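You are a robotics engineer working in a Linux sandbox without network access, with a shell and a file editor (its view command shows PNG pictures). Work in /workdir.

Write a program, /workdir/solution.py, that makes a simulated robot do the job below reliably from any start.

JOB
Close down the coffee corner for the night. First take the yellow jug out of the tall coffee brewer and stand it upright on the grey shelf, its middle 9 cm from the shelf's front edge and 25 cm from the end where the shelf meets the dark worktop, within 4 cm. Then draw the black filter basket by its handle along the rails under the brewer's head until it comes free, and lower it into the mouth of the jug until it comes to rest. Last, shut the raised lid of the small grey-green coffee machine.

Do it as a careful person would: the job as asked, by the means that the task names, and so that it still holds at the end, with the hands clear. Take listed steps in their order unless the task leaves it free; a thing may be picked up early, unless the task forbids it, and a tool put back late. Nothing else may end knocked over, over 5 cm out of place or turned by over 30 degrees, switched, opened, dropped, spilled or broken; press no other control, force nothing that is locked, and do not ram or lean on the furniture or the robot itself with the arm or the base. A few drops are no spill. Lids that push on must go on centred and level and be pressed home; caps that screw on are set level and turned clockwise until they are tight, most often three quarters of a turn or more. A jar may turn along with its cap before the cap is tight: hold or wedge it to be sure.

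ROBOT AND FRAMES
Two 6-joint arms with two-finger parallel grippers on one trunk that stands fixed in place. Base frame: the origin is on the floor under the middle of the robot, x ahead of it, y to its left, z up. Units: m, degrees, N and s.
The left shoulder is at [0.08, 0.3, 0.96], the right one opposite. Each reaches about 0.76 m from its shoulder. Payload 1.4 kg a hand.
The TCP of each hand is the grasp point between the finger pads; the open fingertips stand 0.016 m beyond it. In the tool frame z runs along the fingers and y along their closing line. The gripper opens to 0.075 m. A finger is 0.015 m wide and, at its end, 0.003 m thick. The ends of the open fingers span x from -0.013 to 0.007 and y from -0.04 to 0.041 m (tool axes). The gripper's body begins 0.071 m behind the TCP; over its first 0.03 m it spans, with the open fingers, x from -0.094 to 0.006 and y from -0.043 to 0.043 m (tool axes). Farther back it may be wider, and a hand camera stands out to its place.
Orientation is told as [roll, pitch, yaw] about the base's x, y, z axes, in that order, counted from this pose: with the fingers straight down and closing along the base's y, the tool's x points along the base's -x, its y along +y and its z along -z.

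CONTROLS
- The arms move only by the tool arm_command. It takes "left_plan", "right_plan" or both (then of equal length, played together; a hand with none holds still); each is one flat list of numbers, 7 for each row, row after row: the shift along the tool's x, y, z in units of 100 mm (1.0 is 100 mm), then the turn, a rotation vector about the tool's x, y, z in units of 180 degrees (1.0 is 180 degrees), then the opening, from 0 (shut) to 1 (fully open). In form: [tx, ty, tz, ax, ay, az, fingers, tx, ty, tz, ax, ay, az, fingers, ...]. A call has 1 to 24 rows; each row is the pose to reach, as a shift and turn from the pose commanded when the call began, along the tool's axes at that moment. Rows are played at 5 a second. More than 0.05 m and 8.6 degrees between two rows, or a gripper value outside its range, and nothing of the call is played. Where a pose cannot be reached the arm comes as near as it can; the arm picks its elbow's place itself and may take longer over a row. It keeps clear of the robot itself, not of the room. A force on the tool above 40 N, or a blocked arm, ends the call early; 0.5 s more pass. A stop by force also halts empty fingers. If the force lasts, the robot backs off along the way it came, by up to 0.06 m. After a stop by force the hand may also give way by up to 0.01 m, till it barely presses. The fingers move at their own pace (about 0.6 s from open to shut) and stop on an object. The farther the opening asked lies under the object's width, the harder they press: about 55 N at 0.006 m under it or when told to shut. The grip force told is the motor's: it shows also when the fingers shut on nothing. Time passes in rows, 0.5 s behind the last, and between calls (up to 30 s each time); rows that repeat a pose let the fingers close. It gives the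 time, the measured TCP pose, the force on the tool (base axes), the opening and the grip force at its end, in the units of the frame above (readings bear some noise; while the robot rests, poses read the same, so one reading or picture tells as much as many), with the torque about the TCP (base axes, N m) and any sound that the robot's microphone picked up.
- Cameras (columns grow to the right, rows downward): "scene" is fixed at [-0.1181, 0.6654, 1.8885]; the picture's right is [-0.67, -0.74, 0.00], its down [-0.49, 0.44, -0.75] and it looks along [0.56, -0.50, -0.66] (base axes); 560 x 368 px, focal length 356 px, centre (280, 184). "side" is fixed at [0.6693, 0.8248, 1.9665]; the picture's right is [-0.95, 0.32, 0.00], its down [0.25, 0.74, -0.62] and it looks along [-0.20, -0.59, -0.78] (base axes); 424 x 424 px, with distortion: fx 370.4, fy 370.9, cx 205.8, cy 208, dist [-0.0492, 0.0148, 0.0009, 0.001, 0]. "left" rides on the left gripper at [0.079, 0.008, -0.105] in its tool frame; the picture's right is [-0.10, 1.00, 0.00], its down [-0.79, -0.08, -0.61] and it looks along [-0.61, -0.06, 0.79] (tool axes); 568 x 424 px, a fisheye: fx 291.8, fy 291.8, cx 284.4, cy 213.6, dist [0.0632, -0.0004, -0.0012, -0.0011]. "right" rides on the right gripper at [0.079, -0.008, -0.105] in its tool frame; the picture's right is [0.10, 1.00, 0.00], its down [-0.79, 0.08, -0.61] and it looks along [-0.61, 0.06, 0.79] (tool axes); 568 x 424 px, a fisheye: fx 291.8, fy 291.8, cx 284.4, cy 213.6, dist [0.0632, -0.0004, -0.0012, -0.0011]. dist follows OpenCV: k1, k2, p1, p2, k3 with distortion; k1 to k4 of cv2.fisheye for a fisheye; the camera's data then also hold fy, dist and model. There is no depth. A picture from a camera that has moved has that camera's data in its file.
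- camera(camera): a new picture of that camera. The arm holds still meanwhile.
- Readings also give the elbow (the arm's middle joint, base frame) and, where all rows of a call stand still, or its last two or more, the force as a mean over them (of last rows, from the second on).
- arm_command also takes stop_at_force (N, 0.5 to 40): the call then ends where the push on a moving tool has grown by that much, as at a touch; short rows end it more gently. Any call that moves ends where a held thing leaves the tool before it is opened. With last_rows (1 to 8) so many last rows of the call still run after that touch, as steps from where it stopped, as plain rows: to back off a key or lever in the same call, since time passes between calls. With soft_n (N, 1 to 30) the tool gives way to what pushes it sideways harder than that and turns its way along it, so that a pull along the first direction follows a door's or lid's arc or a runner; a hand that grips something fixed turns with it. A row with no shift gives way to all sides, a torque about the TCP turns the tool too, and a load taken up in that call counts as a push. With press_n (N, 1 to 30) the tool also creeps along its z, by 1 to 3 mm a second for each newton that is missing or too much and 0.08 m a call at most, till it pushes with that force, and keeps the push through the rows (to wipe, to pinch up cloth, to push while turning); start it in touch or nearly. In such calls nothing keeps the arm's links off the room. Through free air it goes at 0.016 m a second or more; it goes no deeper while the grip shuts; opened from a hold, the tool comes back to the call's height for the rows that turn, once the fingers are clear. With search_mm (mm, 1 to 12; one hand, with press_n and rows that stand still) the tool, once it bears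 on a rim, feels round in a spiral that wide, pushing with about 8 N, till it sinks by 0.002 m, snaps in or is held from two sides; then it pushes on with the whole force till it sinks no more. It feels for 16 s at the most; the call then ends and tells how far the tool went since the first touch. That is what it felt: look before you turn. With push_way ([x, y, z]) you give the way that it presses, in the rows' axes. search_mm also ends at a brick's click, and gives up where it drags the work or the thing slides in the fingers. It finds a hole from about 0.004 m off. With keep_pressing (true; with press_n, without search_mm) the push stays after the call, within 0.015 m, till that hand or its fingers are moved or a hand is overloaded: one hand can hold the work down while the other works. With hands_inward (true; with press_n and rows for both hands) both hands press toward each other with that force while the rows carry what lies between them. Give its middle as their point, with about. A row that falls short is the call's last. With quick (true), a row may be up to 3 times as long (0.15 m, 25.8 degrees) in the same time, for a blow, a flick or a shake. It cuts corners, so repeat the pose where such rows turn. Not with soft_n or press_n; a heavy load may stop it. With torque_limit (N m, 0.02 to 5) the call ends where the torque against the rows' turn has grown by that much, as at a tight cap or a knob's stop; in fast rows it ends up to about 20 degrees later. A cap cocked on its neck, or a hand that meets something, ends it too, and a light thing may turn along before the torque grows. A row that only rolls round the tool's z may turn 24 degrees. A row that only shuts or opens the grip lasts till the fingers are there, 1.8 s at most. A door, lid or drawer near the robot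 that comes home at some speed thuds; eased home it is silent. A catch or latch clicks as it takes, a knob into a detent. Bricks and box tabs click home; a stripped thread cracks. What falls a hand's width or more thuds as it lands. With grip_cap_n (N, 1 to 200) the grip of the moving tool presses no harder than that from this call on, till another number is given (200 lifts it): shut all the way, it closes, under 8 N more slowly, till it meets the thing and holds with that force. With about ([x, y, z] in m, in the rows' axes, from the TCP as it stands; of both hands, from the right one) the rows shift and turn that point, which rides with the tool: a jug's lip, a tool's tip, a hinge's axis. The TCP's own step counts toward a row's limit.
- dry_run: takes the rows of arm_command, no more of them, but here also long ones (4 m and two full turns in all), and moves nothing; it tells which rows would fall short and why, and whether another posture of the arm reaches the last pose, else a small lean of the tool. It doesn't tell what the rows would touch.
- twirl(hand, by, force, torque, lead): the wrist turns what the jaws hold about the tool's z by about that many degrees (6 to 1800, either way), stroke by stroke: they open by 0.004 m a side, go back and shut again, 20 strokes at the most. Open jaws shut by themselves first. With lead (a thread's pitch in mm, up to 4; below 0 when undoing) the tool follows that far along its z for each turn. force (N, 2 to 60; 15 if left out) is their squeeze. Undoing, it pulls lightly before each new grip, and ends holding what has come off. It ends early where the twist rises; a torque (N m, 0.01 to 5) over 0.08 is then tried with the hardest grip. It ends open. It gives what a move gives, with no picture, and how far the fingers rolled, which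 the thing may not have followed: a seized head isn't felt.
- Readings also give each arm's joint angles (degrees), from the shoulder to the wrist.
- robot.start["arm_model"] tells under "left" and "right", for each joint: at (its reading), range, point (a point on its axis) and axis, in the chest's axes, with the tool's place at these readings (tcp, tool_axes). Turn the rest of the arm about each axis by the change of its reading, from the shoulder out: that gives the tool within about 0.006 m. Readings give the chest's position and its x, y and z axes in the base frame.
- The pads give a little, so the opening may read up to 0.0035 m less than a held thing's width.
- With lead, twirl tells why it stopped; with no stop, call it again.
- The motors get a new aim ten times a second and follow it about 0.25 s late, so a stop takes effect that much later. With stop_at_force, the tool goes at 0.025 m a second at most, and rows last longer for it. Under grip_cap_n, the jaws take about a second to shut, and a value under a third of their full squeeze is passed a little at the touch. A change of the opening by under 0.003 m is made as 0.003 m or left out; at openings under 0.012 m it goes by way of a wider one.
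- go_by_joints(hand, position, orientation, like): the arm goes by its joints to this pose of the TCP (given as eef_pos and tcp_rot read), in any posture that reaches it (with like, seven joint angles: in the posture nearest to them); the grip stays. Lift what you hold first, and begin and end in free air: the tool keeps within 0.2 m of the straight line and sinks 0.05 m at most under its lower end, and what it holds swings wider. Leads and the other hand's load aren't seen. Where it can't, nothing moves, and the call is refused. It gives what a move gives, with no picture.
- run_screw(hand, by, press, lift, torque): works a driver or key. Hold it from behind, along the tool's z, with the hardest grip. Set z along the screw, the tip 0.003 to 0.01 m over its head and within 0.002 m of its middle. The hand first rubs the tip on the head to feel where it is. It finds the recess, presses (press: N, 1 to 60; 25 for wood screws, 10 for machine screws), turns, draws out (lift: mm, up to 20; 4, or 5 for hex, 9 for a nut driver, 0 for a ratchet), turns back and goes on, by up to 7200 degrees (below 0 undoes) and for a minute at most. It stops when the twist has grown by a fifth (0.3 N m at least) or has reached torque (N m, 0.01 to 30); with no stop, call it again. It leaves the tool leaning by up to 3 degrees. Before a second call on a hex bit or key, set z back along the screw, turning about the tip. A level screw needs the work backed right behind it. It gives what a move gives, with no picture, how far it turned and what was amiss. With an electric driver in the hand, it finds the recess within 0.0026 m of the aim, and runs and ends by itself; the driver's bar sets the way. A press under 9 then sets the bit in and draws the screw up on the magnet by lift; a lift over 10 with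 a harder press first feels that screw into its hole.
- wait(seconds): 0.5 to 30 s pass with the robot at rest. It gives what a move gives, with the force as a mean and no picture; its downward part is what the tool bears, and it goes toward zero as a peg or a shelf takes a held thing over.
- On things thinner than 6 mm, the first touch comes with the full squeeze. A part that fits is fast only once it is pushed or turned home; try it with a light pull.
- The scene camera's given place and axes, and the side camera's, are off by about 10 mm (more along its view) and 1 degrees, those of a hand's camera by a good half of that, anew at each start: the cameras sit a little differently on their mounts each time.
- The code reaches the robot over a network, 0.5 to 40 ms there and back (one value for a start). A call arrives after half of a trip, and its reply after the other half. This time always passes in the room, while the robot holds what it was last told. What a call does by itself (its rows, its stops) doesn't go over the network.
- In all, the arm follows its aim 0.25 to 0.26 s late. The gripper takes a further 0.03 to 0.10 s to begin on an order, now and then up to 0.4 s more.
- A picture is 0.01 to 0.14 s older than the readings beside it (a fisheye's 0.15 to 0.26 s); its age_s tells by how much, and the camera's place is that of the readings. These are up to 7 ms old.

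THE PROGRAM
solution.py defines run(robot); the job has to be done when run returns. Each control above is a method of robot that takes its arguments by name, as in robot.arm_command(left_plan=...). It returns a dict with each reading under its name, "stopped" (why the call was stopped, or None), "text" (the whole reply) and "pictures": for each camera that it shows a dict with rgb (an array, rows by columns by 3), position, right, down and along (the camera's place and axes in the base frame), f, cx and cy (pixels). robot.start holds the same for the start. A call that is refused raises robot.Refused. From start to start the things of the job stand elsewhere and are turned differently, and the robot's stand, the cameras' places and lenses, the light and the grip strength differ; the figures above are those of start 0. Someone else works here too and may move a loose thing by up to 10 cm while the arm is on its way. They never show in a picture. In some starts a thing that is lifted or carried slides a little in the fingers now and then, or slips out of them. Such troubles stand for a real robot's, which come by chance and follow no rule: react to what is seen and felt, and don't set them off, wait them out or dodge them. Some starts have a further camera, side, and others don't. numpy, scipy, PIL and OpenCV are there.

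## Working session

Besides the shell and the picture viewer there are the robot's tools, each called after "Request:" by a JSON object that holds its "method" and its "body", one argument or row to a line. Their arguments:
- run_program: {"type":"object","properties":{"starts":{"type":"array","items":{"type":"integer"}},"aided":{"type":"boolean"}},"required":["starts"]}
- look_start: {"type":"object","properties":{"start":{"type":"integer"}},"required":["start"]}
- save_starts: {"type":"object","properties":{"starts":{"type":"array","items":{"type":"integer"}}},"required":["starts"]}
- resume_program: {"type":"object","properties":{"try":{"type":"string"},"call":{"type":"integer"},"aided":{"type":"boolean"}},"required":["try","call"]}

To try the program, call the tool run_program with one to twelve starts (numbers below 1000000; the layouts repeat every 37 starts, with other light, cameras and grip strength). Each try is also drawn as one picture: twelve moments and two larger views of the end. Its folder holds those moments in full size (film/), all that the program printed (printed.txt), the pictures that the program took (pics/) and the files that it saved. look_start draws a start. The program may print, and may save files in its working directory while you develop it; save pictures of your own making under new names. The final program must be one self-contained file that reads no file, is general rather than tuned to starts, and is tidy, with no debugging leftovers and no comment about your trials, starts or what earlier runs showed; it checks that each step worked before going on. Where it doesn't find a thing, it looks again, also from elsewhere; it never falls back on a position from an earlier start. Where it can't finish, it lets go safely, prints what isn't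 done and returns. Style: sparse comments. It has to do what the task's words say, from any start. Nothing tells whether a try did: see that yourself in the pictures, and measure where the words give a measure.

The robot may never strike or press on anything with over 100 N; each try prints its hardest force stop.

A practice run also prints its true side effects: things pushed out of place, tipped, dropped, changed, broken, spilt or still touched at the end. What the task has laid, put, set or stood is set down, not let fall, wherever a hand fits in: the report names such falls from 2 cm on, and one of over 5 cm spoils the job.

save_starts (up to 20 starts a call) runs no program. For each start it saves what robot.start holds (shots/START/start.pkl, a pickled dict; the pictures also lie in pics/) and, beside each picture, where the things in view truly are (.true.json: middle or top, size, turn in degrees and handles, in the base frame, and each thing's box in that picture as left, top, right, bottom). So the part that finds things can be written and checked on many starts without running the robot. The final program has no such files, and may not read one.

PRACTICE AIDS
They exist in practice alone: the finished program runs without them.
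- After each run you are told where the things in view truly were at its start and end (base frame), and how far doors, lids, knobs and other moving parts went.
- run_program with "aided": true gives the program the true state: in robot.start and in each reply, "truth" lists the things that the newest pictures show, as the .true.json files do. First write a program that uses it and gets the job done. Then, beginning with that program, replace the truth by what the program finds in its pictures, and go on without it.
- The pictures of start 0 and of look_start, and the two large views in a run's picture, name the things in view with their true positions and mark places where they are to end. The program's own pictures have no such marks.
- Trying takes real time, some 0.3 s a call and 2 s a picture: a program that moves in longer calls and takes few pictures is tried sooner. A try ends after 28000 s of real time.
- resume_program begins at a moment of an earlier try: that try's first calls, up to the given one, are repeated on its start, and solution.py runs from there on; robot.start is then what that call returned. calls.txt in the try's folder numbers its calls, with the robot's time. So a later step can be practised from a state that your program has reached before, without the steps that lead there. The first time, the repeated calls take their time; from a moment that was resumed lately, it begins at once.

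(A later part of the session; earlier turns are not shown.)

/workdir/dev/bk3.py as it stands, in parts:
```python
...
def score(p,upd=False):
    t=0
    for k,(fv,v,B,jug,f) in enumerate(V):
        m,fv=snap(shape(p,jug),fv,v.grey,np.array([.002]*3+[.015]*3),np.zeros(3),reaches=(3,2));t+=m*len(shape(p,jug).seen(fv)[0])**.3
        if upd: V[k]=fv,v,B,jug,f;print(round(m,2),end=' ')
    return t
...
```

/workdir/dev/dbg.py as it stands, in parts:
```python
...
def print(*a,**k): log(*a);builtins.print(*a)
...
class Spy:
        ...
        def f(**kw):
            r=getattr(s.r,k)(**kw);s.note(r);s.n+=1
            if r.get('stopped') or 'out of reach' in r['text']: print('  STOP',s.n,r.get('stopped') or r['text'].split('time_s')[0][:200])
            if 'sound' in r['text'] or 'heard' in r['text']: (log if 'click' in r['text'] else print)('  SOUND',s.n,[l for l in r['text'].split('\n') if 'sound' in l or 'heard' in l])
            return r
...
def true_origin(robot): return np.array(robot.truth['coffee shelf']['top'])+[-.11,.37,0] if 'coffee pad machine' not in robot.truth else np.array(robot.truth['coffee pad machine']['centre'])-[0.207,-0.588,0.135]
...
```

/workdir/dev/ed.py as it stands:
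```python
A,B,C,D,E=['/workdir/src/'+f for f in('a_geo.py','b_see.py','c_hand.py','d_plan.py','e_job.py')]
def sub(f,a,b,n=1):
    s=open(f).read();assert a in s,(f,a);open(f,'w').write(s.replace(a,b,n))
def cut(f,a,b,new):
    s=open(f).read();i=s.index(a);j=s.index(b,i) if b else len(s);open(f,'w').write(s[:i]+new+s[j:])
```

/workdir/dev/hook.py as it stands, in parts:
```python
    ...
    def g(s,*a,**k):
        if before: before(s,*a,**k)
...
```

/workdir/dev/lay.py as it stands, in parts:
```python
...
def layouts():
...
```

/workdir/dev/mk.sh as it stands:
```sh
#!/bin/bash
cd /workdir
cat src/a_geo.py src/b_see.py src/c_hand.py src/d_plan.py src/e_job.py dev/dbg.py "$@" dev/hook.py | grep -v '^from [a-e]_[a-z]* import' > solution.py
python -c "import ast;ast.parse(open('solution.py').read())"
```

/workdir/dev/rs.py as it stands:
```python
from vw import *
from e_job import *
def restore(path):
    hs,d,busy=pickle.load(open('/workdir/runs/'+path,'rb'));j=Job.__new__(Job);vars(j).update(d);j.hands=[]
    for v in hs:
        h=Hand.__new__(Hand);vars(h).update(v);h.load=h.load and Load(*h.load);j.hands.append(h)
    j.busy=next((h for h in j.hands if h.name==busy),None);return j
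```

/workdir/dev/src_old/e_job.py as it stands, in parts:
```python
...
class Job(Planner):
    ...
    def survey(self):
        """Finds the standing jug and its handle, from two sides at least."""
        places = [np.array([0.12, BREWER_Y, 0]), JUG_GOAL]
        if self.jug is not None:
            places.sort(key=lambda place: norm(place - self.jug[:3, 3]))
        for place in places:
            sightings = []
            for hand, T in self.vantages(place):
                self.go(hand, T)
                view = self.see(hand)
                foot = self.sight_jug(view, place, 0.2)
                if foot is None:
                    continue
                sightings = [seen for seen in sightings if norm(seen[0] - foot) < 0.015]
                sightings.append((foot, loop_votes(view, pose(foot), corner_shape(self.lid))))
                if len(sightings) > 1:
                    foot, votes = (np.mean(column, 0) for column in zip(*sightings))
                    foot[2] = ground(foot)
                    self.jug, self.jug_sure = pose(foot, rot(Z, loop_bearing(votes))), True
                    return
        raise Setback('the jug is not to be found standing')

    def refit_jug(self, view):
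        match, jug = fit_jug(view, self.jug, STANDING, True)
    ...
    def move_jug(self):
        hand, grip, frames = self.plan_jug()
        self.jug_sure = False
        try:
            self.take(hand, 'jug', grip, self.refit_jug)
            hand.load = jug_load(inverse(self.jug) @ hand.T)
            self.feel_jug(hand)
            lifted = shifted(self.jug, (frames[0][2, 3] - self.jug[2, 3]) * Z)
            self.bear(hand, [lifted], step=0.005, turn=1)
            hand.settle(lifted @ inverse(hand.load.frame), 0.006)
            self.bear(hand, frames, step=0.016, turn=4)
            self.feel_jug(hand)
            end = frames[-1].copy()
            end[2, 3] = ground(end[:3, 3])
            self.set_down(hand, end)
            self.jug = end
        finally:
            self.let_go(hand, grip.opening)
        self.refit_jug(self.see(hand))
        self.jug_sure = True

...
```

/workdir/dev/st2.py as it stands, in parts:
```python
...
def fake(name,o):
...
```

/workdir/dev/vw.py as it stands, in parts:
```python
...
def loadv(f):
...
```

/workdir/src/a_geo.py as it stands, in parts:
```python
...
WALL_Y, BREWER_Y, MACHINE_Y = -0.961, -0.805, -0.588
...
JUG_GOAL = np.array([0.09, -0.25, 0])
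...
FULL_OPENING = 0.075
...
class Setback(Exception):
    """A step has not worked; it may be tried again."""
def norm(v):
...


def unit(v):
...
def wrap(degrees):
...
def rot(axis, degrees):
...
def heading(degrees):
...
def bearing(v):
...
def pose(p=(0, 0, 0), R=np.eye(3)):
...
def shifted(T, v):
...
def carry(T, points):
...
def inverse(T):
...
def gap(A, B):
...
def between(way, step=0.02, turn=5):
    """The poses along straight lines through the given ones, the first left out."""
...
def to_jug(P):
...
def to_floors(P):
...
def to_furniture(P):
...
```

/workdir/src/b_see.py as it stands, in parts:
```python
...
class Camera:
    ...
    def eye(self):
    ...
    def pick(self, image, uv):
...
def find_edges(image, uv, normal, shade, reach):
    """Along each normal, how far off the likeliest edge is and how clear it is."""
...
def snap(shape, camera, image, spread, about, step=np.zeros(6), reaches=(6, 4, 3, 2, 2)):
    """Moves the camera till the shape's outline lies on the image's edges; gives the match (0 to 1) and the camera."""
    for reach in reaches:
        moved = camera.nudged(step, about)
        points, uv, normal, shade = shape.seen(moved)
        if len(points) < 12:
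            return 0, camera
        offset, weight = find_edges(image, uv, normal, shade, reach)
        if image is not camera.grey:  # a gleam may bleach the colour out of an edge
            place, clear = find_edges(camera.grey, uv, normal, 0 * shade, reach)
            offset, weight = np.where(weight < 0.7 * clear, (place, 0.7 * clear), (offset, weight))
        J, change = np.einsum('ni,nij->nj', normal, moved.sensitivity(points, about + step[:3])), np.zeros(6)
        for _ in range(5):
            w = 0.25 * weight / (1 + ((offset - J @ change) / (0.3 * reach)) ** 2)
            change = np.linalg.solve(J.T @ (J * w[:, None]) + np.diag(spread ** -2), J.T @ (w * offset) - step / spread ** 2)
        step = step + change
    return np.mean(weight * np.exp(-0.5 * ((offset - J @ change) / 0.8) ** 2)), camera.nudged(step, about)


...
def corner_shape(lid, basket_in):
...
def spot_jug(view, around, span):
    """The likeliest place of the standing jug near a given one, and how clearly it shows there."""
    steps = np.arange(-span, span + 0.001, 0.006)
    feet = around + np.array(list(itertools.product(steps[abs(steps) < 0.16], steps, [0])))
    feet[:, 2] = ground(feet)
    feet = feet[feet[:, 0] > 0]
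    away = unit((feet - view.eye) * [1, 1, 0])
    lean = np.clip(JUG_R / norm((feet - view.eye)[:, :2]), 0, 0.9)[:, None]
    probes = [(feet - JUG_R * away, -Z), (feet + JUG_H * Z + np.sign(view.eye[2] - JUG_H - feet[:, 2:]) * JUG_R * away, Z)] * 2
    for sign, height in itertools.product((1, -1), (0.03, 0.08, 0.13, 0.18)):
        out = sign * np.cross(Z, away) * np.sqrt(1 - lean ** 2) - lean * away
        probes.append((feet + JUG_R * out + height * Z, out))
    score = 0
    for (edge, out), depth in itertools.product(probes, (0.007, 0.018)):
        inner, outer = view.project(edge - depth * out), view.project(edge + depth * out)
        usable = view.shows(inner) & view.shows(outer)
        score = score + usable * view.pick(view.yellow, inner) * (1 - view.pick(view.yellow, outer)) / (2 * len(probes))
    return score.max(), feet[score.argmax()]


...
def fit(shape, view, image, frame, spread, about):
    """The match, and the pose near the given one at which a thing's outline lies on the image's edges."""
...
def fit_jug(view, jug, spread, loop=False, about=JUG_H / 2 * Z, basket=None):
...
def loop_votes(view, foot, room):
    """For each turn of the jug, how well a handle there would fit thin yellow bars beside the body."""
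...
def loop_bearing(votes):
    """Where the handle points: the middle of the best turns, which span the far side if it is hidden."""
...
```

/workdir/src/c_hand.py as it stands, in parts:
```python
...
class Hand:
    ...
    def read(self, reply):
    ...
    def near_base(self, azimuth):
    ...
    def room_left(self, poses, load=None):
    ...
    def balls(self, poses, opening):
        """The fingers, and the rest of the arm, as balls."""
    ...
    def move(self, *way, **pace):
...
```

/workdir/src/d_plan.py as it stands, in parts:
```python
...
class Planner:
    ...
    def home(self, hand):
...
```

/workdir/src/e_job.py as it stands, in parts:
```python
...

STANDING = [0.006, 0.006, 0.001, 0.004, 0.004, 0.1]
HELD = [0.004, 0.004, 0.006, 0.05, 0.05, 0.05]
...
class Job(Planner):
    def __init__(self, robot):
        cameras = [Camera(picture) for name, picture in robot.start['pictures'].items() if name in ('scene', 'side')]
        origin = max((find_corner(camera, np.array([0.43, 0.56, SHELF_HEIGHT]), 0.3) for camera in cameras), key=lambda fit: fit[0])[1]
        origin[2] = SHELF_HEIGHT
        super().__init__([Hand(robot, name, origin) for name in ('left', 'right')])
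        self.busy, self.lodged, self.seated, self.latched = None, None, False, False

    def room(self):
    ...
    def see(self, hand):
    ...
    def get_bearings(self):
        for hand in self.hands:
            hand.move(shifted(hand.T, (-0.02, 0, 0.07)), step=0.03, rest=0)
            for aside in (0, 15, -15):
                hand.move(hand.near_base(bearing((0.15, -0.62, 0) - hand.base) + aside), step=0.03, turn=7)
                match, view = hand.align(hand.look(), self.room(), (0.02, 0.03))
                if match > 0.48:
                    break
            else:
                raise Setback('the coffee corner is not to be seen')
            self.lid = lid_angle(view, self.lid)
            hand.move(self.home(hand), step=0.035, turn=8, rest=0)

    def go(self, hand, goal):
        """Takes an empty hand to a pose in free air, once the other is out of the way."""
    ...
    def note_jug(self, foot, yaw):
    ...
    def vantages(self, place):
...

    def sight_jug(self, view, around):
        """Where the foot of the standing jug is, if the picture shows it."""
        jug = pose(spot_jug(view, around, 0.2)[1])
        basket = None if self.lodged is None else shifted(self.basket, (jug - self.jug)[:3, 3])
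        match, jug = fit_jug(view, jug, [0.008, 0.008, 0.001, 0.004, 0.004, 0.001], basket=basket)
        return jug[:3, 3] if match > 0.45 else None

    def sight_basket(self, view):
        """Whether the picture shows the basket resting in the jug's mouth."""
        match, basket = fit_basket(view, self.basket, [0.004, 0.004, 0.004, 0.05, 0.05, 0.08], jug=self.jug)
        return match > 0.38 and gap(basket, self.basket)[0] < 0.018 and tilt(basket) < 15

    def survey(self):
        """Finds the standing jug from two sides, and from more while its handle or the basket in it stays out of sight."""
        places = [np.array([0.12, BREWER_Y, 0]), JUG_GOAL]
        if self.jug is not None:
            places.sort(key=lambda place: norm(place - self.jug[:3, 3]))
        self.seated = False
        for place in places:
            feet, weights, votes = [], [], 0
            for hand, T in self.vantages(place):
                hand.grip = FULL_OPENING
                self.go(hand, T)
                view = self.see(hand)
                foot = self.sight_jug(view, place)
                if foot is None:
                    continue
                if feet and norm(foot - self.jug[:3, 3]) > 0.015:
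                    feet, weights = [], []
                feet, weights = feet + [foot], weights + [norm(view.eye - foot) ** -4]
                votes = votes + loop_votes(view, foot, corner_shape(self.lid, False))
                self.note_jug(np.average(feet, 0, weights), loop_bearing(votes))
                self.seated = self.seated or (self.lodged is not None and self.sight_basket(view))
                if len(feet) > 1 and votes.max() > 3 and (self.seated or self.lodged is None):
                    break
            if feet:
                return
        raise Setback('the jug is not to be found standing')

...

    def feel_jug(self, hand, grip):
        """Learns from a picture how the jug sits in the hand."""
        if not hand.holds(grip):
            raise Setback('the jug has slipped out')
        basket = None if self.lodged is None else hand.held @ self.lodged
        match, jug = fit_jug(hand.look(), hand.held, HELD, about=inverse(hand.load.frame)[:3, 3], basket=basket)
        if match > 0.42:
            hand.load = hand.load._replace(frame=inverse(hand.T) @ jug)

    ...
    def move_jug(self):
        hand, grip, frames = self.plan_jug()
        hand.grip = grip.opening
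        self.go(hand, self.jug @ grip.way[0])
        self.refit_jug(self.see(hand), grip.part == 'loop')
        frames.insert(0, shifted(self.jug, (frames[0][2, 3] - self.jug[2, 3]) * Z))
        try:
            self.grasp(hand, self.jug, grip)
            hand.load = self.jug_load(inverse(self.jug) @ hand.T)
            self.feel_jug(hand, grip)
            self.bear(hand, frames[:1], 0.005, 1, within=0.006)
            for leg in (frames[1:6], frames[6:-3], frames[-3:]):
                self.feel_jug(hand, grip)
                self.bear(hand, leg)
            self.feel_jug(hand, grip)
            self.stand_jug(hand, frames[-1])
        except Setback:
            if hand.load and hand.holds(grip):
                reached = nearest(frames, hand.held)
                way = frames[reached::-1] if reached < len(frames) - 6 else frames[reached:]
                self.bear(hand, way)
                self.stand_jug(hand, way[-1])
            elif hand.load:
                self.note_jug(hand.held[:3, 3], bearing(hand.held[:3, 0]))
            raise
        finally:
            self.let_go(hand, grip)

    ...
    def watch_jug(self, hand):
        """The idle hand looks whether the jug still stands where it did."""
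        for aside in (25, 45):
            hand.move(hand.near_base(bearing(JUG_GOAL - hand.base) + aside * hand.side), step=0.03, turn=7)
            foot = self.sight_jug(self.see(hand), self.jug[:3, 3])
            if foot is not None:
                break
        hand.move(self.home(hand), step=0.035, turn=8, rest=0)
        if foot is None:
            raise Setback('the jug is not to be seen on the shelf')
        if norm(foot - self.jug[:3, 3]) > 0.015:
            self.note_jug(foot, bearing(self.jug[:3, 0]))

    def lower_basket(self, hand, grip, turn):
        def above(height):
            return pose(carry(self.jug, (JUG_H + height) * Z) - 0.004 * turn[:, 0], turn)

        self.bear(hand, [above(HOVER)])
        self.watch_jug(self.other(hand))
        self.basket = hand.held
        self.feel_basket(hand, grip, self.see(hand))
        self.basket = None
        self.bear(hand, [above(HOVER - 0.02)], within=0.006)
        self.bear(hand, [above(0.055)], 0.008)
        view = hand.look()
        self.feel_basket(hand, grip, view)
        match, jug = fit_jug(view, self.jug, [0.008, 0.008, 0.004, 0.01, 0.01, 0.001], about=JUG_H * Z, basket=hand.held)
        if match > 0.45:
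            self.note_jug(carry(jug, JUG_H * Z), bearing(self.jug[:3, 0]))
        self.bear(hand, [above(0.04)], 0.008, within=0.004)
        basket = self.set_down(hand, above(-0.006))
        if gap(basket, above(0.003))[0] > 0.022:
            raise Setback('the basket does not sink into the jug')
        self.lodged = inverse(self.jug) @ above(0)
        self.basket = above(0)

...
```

View /workdir/dev/m.png

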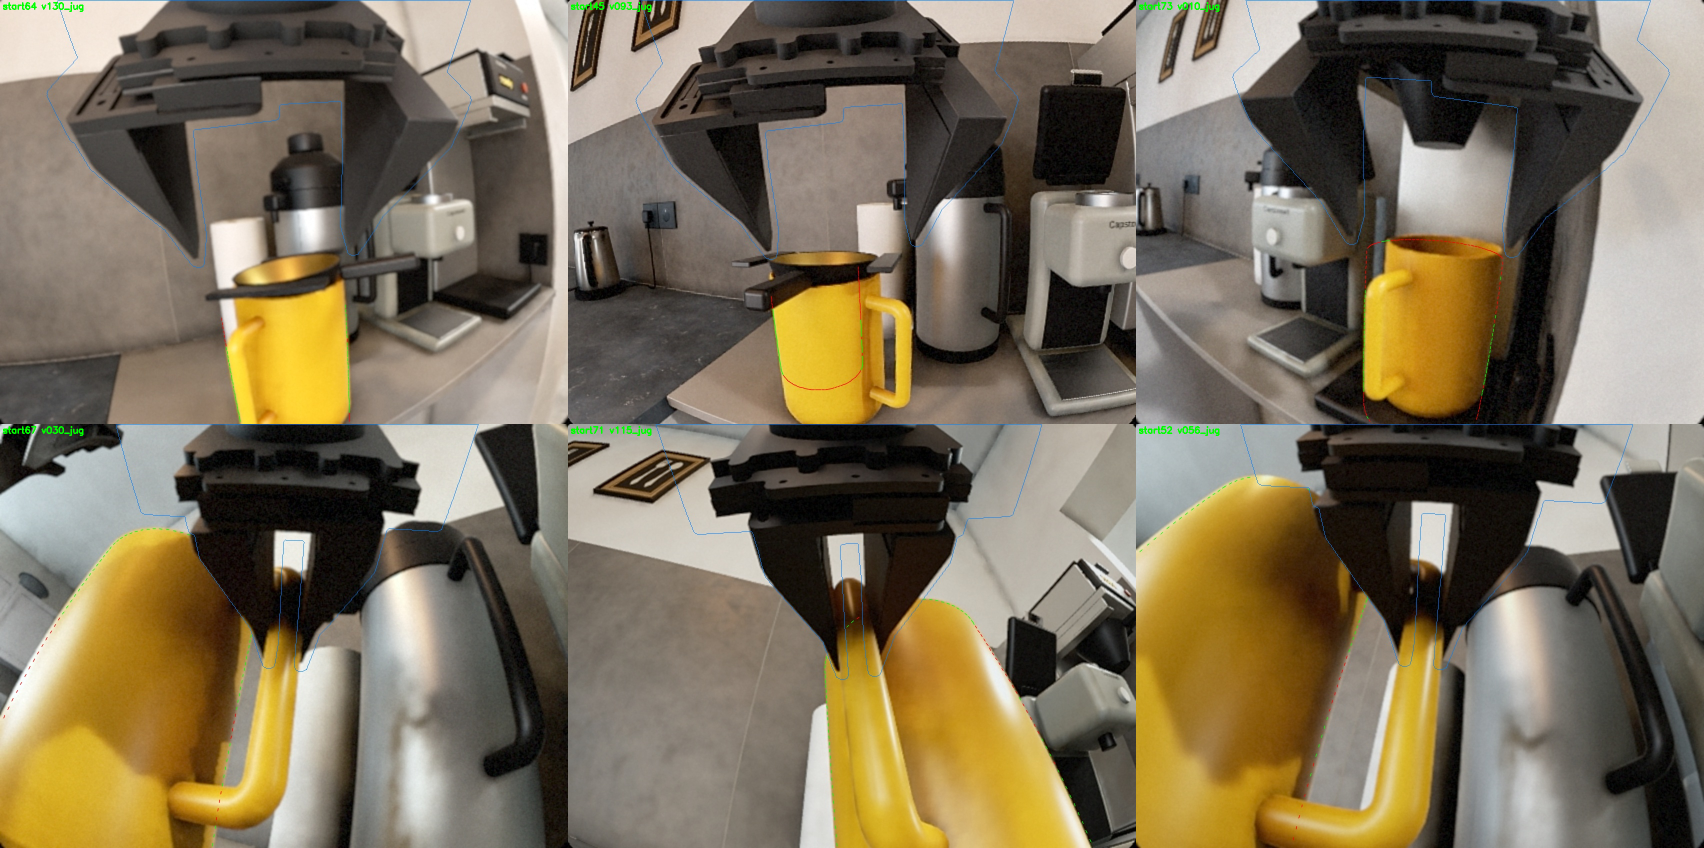

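```bash
cd /workdir/dev && python - <<'E'
from ed import *
sub(B,"""        if image is not camera.grey:  # a gleam may bleach the colour out of an edge
            place, clear = find_edges(camera.grey, uv, normal, 0 * shade, reach)
            offset, weight = np.where(weight < 0.7 * clear, (place, 0.7 * clear), (offset, weight))
""","""        if image is camera.gold:  # a gleam may bleach the colour out of an edge
            place, clear = find_edges(camera.grey, uv, normal, 0 * shade, reach)
            clear *= 0.7 * np.max([camera.pick(camera.yellow, uv - depth * normal) for depth in (5, 15, 30)], 0)
            offset, weight = np.where(weight < clear, (place, clear), (offset, weight))
""")
sub(B,'''    """The likeliest place of the standing jug near a given one, and how clearly it shows there."""''','''    """The likeliest place of the standing jug near a given one."""''')
sub(B,"    return score.max(), feet[score.argmax()]\n",'''    return feet[score.argmax()]


def cross_bearings(sightings):
    """The place that agrees best with some (view, place) pairs, each of which is vague along its line of sight."""
    total, weighted = 0, 0
    for view, place in sightings:
        ray = (place - view.eye) * [1, 1, 0]
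        weight = (np.eye(3) - 0.93 * np.outer(unit(ray), unit(ray))) / norm(ray) ** 3
        total, weighted = total + weight, weighted + weight @ place
    return np.linalg.solve(total, weighted)
''')
cut(E,"    def sight_jug(","    def sight_basket(",'''    def match_jug(self, view, jug, loop=True):
        basket = None if self.lodged is None else shifted(self.basket, (jug - self.jug)[:3, 3])
        return fit_jug(view, jug, STANDING, loop, basket=basket)

    def sight_jug(self, view, around):
        """The match, and the place where a picture shows the foot of the standing jug."""
        fits = [self.match_jug(view, pose(spot_jug(view, around, 0.2)), loop=False)]
        if self.jug is not None:
            fits.append(self.match_jug(view, self.jug))
        match, jug = max(fits, key=lambda fit: fit[0])
        return match, jug[:3, 3]

    def weigh_sightings(self, sightings):
        """Notes the jug's pose; gives the number of pictures that agree with it and whether they show its handle."""
        def votes(foot):
            return sum(loop_votes(view, foot, corner_shape(self.lid, False)) for view, _ in sightings)

        foot = cross_bearings(sightings[-2:])
        fits = [(view, *self.match_jug(view, pose(foot, rot(Z, loop_bearing(votes(foot)))))) for view, _ in sightings]
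        sightings = [(view, jug[:3, 3]) for view, match, jug in fits if match > 0.48 and norm(jug[:3, 3] - foot) < 0.025]
        if not sightings:
            return 0, False
        foot = cross_bearings(sightings)
        self.note_jug(foot, loop_bearing(votes(foot)))
        return len(sightings), votes(foot).max() > 3

''')
cut(E,"            feet, weights, votes = [], [], 0\n","    def feel_jug(",'''            sightings, agreeing = [], 0
            for hand, T in self.vantages(place):
                hand.grip = FULL_OPENING
                self.go(hand, T)
                view = self.see(hand)
                match, foot = self.sight_jug(view, place)
                if match < 0.3:
                    continue
                sightings.append((view, foot))
                agreeing, shows_handle = self.weigh_sightings(sightings)
                if agreeing and self.lodged is not None:
                    self.seated = self.seated or self.sight_basket(view)
                if agreeing > 1 and shows_handle and (self.seated or self.lodged is None):
                    break
            if agreeing:
                return
        raise Setback('the jug is not to be found standing')

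    def refit_jug(self, view):
        """A last look before the grip. A poor view is passed over once a new survey has found the jug unmoved."""
        match, jug = self.match_jug(view, self.jug)
        distance, angle = gap(jug, self.jug)
        if match > 0.42 and distance < 0.02 and angle < 20:
            self.note_jug(jug[:3, 3], bearing(jug[:3, 0]))
        elif self.doubted is None or gap(self.doubted, self.jug)[0] > 0.006:
            self.doubted = self.jug
            raise Setback('the jug does not seem to be where it was')

''')
sub(E,"self.refit_jug(self.see(hand), grip.part == 'loop')","self.refit_jug(self.see(hand))")
sub(E,"        self.busy, self.lodged, self.seated, self.latched = None, None, False, False\n","        self.busy, self.doubted, self.lodged, self.seated, self.latched = None, None, None, False, False\n")
sub(E,"STANDING = [0.006, 0.006, 0.001, 0.004, 0.004, 0.1]","STANDING = [0.007, 0.007, 0.001, 0.004, 0.004, 0.1]")
cut(E,"        for aside in (25, 45):","    def lower_basket(",'''        sightings = []
        for aside in (25, 45):
            hand.move(hand.near_base(bearing(JUG_GOAL - hand.base) + aside * hand.side), step=0.03, turn=7)
            view = self.see(hand)
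            match, foot = self.sight_jug(view, self.jug[:3, 3])
            if match > 0.45:
                sightings.append((view, foot))
                if norm(foot - self.jug[:3, 3]) < 0.015:
                    break
        else:
            if sightings:
                self.note_jug(cross_bearings(sightings), bearing(self.jug[:3, 0]))
        hand.move(self.home(hand), step=0.035, turn=8, rest=0)
        if not sightings:
            raise Setback('the jug is not to be seen on the shelf')

''')
sub(E,"""            hand.move(shifted(hand.T, (-0.02, 0, 0.07)), step=0.03, rest=0)
""","""            if hand.T[2, 3] < 0.1:
                back = shifted(hand.T, min(hand.base[0] + 0.255 - hand.T[0, 3], 0) * X)
                hand.move(back, shifted(back, (-0.015, 0, 0.07)), step=0.025, rest=0)
""")
sub(E,"hand.held, HELD, about=inverse(hand.load.frame)[:3, 3], basket=basket)","hand.held, HELD, grip.part == 'loop', inverse(hand.load.frame)[:3, 3], basket)")
E
python - <<'E'
from st2 import *
from e_job import *
np.set_printoptions(precision=3,suppress=True)
LL=list(layouts());worst={}
for s in range(37):
    d=pickle.load(open(f'/workdir/shots/{s}/start.pkl','rb'));o,J,yaw=LL[s];out=[]
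    for n in('left','right'):
        h=fake(n,o);h.read(d)
        back = shifted(h.T, min(h.base[0] + 0.255 - h.T[0, 3], 0) * X)
        T=np.concatenate([[h.T],between([h.T,back,shifted(back,(-.015,0,.07)),h.near_base(bearing((0.15, -0.62, 0) - h.base))],.01)])
        B=np.concatenate(h.balls(T,.075),1);dist=np.minimum(np.minimum(to_furniture(B[...,:3]),to_floors(B[...,:3])),to_jug(carry(inverse(J),B[...,:3])))-B[...,3];g=dist.min(1)*1000
        out.append(f"{n[0]} {g[0]:.0f} {g[1:4].min():.0f} {g[4:].min():.0f} r{h.room_left(T).min():.0f}")
    print(s,*out,end=' | ')
E
```

```text
0 l 11 18 35 r14 r 22 22 33 r14 | 1 l 11 18 37 r14 r 29 29 34 r14 | 2 l 10 18 36 r14 r 19 19 24 r14 | 3 l 11 19 36 r13 r 55 55 55 r14 | 4 l 10 18 36 r14 r 17 17 22 r14 | 5 l 18 25 43 r13 r 26 26 31 r14 | 6 l 12 19 36 r14 r 37 37 42 r14 | 7 l 12 19 42 r14 r 23 23 29 r14 | 8 l 14 22 36 r13 r 0 0 7 r15 | 9 l 11 19 36 r14 r 49 49 55 r14 | 10 l 11 19 36 r14 r 48 48 55 r14 | 11 l 10 18 36 r14 r 48 48 55 r14 | 12 l 14 21 39 r13 r 12 12 17 r14 | 13 l 10 18 35 r14 r 48 48 55 r14 | 14 l 16 24 40 r13 r 49 49 55 r14 | 15 l 10 17 37 r14 r 49 49 55 r14 | 16 l 10 18 36 r14 r 19 19 25 r14 | 17 l 11 19 36 r14 r 22 22 28 r14 | 18 l 11 19 36 r14 r 6 6 14 r14 | 19 l 11 19 36 r14 r 23 23 28 r14 | 20 l 12 19 37 r14 r 2 2 8 r15 | 21 l 36 36 55 r14 r 20 20 28 r14 | 22 l 11 19 36 r14 r 35 35 40 r14 | 23 l 10 18 36 r14 r 18 18 23 r14 | 24 l 10 18 36 r14 r 48 48 54 r14 | 25 l 11 19 36 r14 r 11 11 16 r14 | 26 l 11 18 37 r14 r 6 6 14 r14 | 27 l 11 18 36 r14 r 38 38 43 r14 | 28 l 11 19 37 r14 r 47 47 52 r14 | 29 l 10 18 36 r14 r 21 21 27 r14 | 30 l 38 38 55 r14 r 17 17 23 r14 | 31 l 11 18 37 r14 r 49 49 55 r14 | 32 l 11 18 37 r14 r 39 39 44 r14 | 33 l 11 19 38 r14 r 1 1 8 r15 | 34 l 10 18 36 r14 r 49 49 55 r14 | 35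 l 11 18 37 r14 r 49 49 55 r14 | 36 l 11 19 36 r14 r 35 35 37 r14 | 
```

```bash
cd /workdir/dev && sed -i 's/hand.base\[0\] + 0.255 - hand/hand.base[0] + 0.22 - hand/' ../src/e_job.py && cat > sv.py <<'E'
from rs import *
import re
for run in sorted(glob.glob('/workdir/runs/01[78]_start*')):
    fs=sorted(glob.glob(run+'/v*_jug.pkl'));states=sorted(glob.glob(run+'/state*.pkl'));out=[]
    for st,nx in zip(states,states[1:]+['999.pkl']):
        a,b=int(st[-7:-4]),int(nx[-7:-4]);V=[loadv(f) for f in fs if a<int(f[-11:-8])<=b]
        if len(V)<2 or V[0][1]['spread'][0]!=.008 or V[0][1]['spread'][2]!=.001 or V[1][1]['spread'][2]!=.001: continue
        j=restore(st[14:]);S=[];t0=time.time()
        for v,d in V:
            t=d['truth'].get('yellow coffee jug');o=true_origin(type('R',(),dict(truth=d['truth'])));c=np.array(t['centre'])-o-(.026*heading(t['yaw'])+.095*Z)
            m,foot=j.sight_jug(v,np.array([.12,BREWER_Y,0]) if c[1]<-.5 else JUG_GOAL)
            if m<.3: out.append('miss');continue
            S.append((v,foot));n,sh=j.weigh_sightings(S)
            if n>1 and sh: break
        out.append(f"{a}:{n}/{len(S)}{'h' if sh else ''} {1000*norm(j.jug[:3,3]-c):.0f}mm {wrap(bearing(j.jug[:3,0])-t['yaw']):.0f}d {time.time()-t0:.0f}s")
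    print(run[14:],' | '.join(out))
E
python sv.py
```

```text
017_start37 8:2/2h 0mm 2d 2s | 38:2/2h 2mm 0d 2s | 70:2/2h 1mm 0d 2s
017_start45 8:2/2h 3mm -1d 2s | 31:2/2h 1mm 0d 2s | 60:2/2h 1mm 1d 2s | 91:2/2h 1mm -0d 2s
017_start55 8:2/2h 3mm -0d 2s | 33:2/2h 2mm 0d 2s | 61:2/2h 1mm -1d 2s | 96:2/2h 1mm -3d 2s
017_start58 8:2/2h 1mm 2d 2s | 36:2/2h 0mm -1d 2s | 69:2/2h 1mm -1d 2s
017_start64 8:3/3h 2mm 0d 3s | 38:2/2h 2mm 0d 2s | 63:2/2h 2mm 1d 2s | 92:2/2h 2mm 1d 2s | 125:2/2h 2mm 1d 2s
017_start71 8:4/4 1mm 16d 6s | 40:2/2h 1mm -2d 2s | 70:2/2h 1mm 0d 2s | 91:2/2h 1mm 0d 2s | 118:2/2h 2mm 1d 2s | 152:2/2h 2mm 2d 2s
018_start38 8:3/3h 1mm 0d 4s | 36:2/2h 1mm 0d 2s | 64:2/2h 2mm 0d 2s | 96:2/2h 2mm 2d 2s
018_start39 8:3/3h 1mm 2d 4s | 39:2/2h 1mm 0d 2s | 67:2/2h 2mm 0d 2s | 100:2/2h 2mm 1d 2s
018_start41 8:3/3h 1mm 0d 3s | 40:2/2h 1mm 2d 2s | 65:2/2h 2mm -1d 2s | 99:2/2h 2mm 0d 2s
018_start52 8:2/2h 1mm 1d 2s | 35:2/2h 1mm 1d 2s | 60:2/2h 2mm -2d 2s | 96:2/2h 0mm 0d 2s
018_start57 
018_start65 8:5/5 1mm 2d 9s | 38:2/2h 2mm 1d 2s | 68:2/2h 1mm -1d 3s | 75:2/2h 1mm -1d 3s | 83:2/2h 1mm -1d 3s | 91:2/2h 1mm -1d 3s | 119:2/2h 2mm 1d 2s | 150:2/2h 2mm 0d 2s
018_start66 8:3/3h 1mm 3d 4s | 38:2/2h 2mm 2d 2s | 66:2/2h 2mm 4d 2s | 101:2/2h 2mm 2d 2s
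018_start67 8:2/2h 1mm -1d 2s | 34:2/2h 1mm -1d 2s | 66:2/2h 1mm -1d 2s
018_start70 
018_start73 miss | 8:2/2h 3mm -1d 2s | 39:3/3h 5mm -0d 4s | 78:3/3h 1mm -1d 4s
```

```bash
cd /workdir && dev/mk.sh
```

```text
(no output)
```

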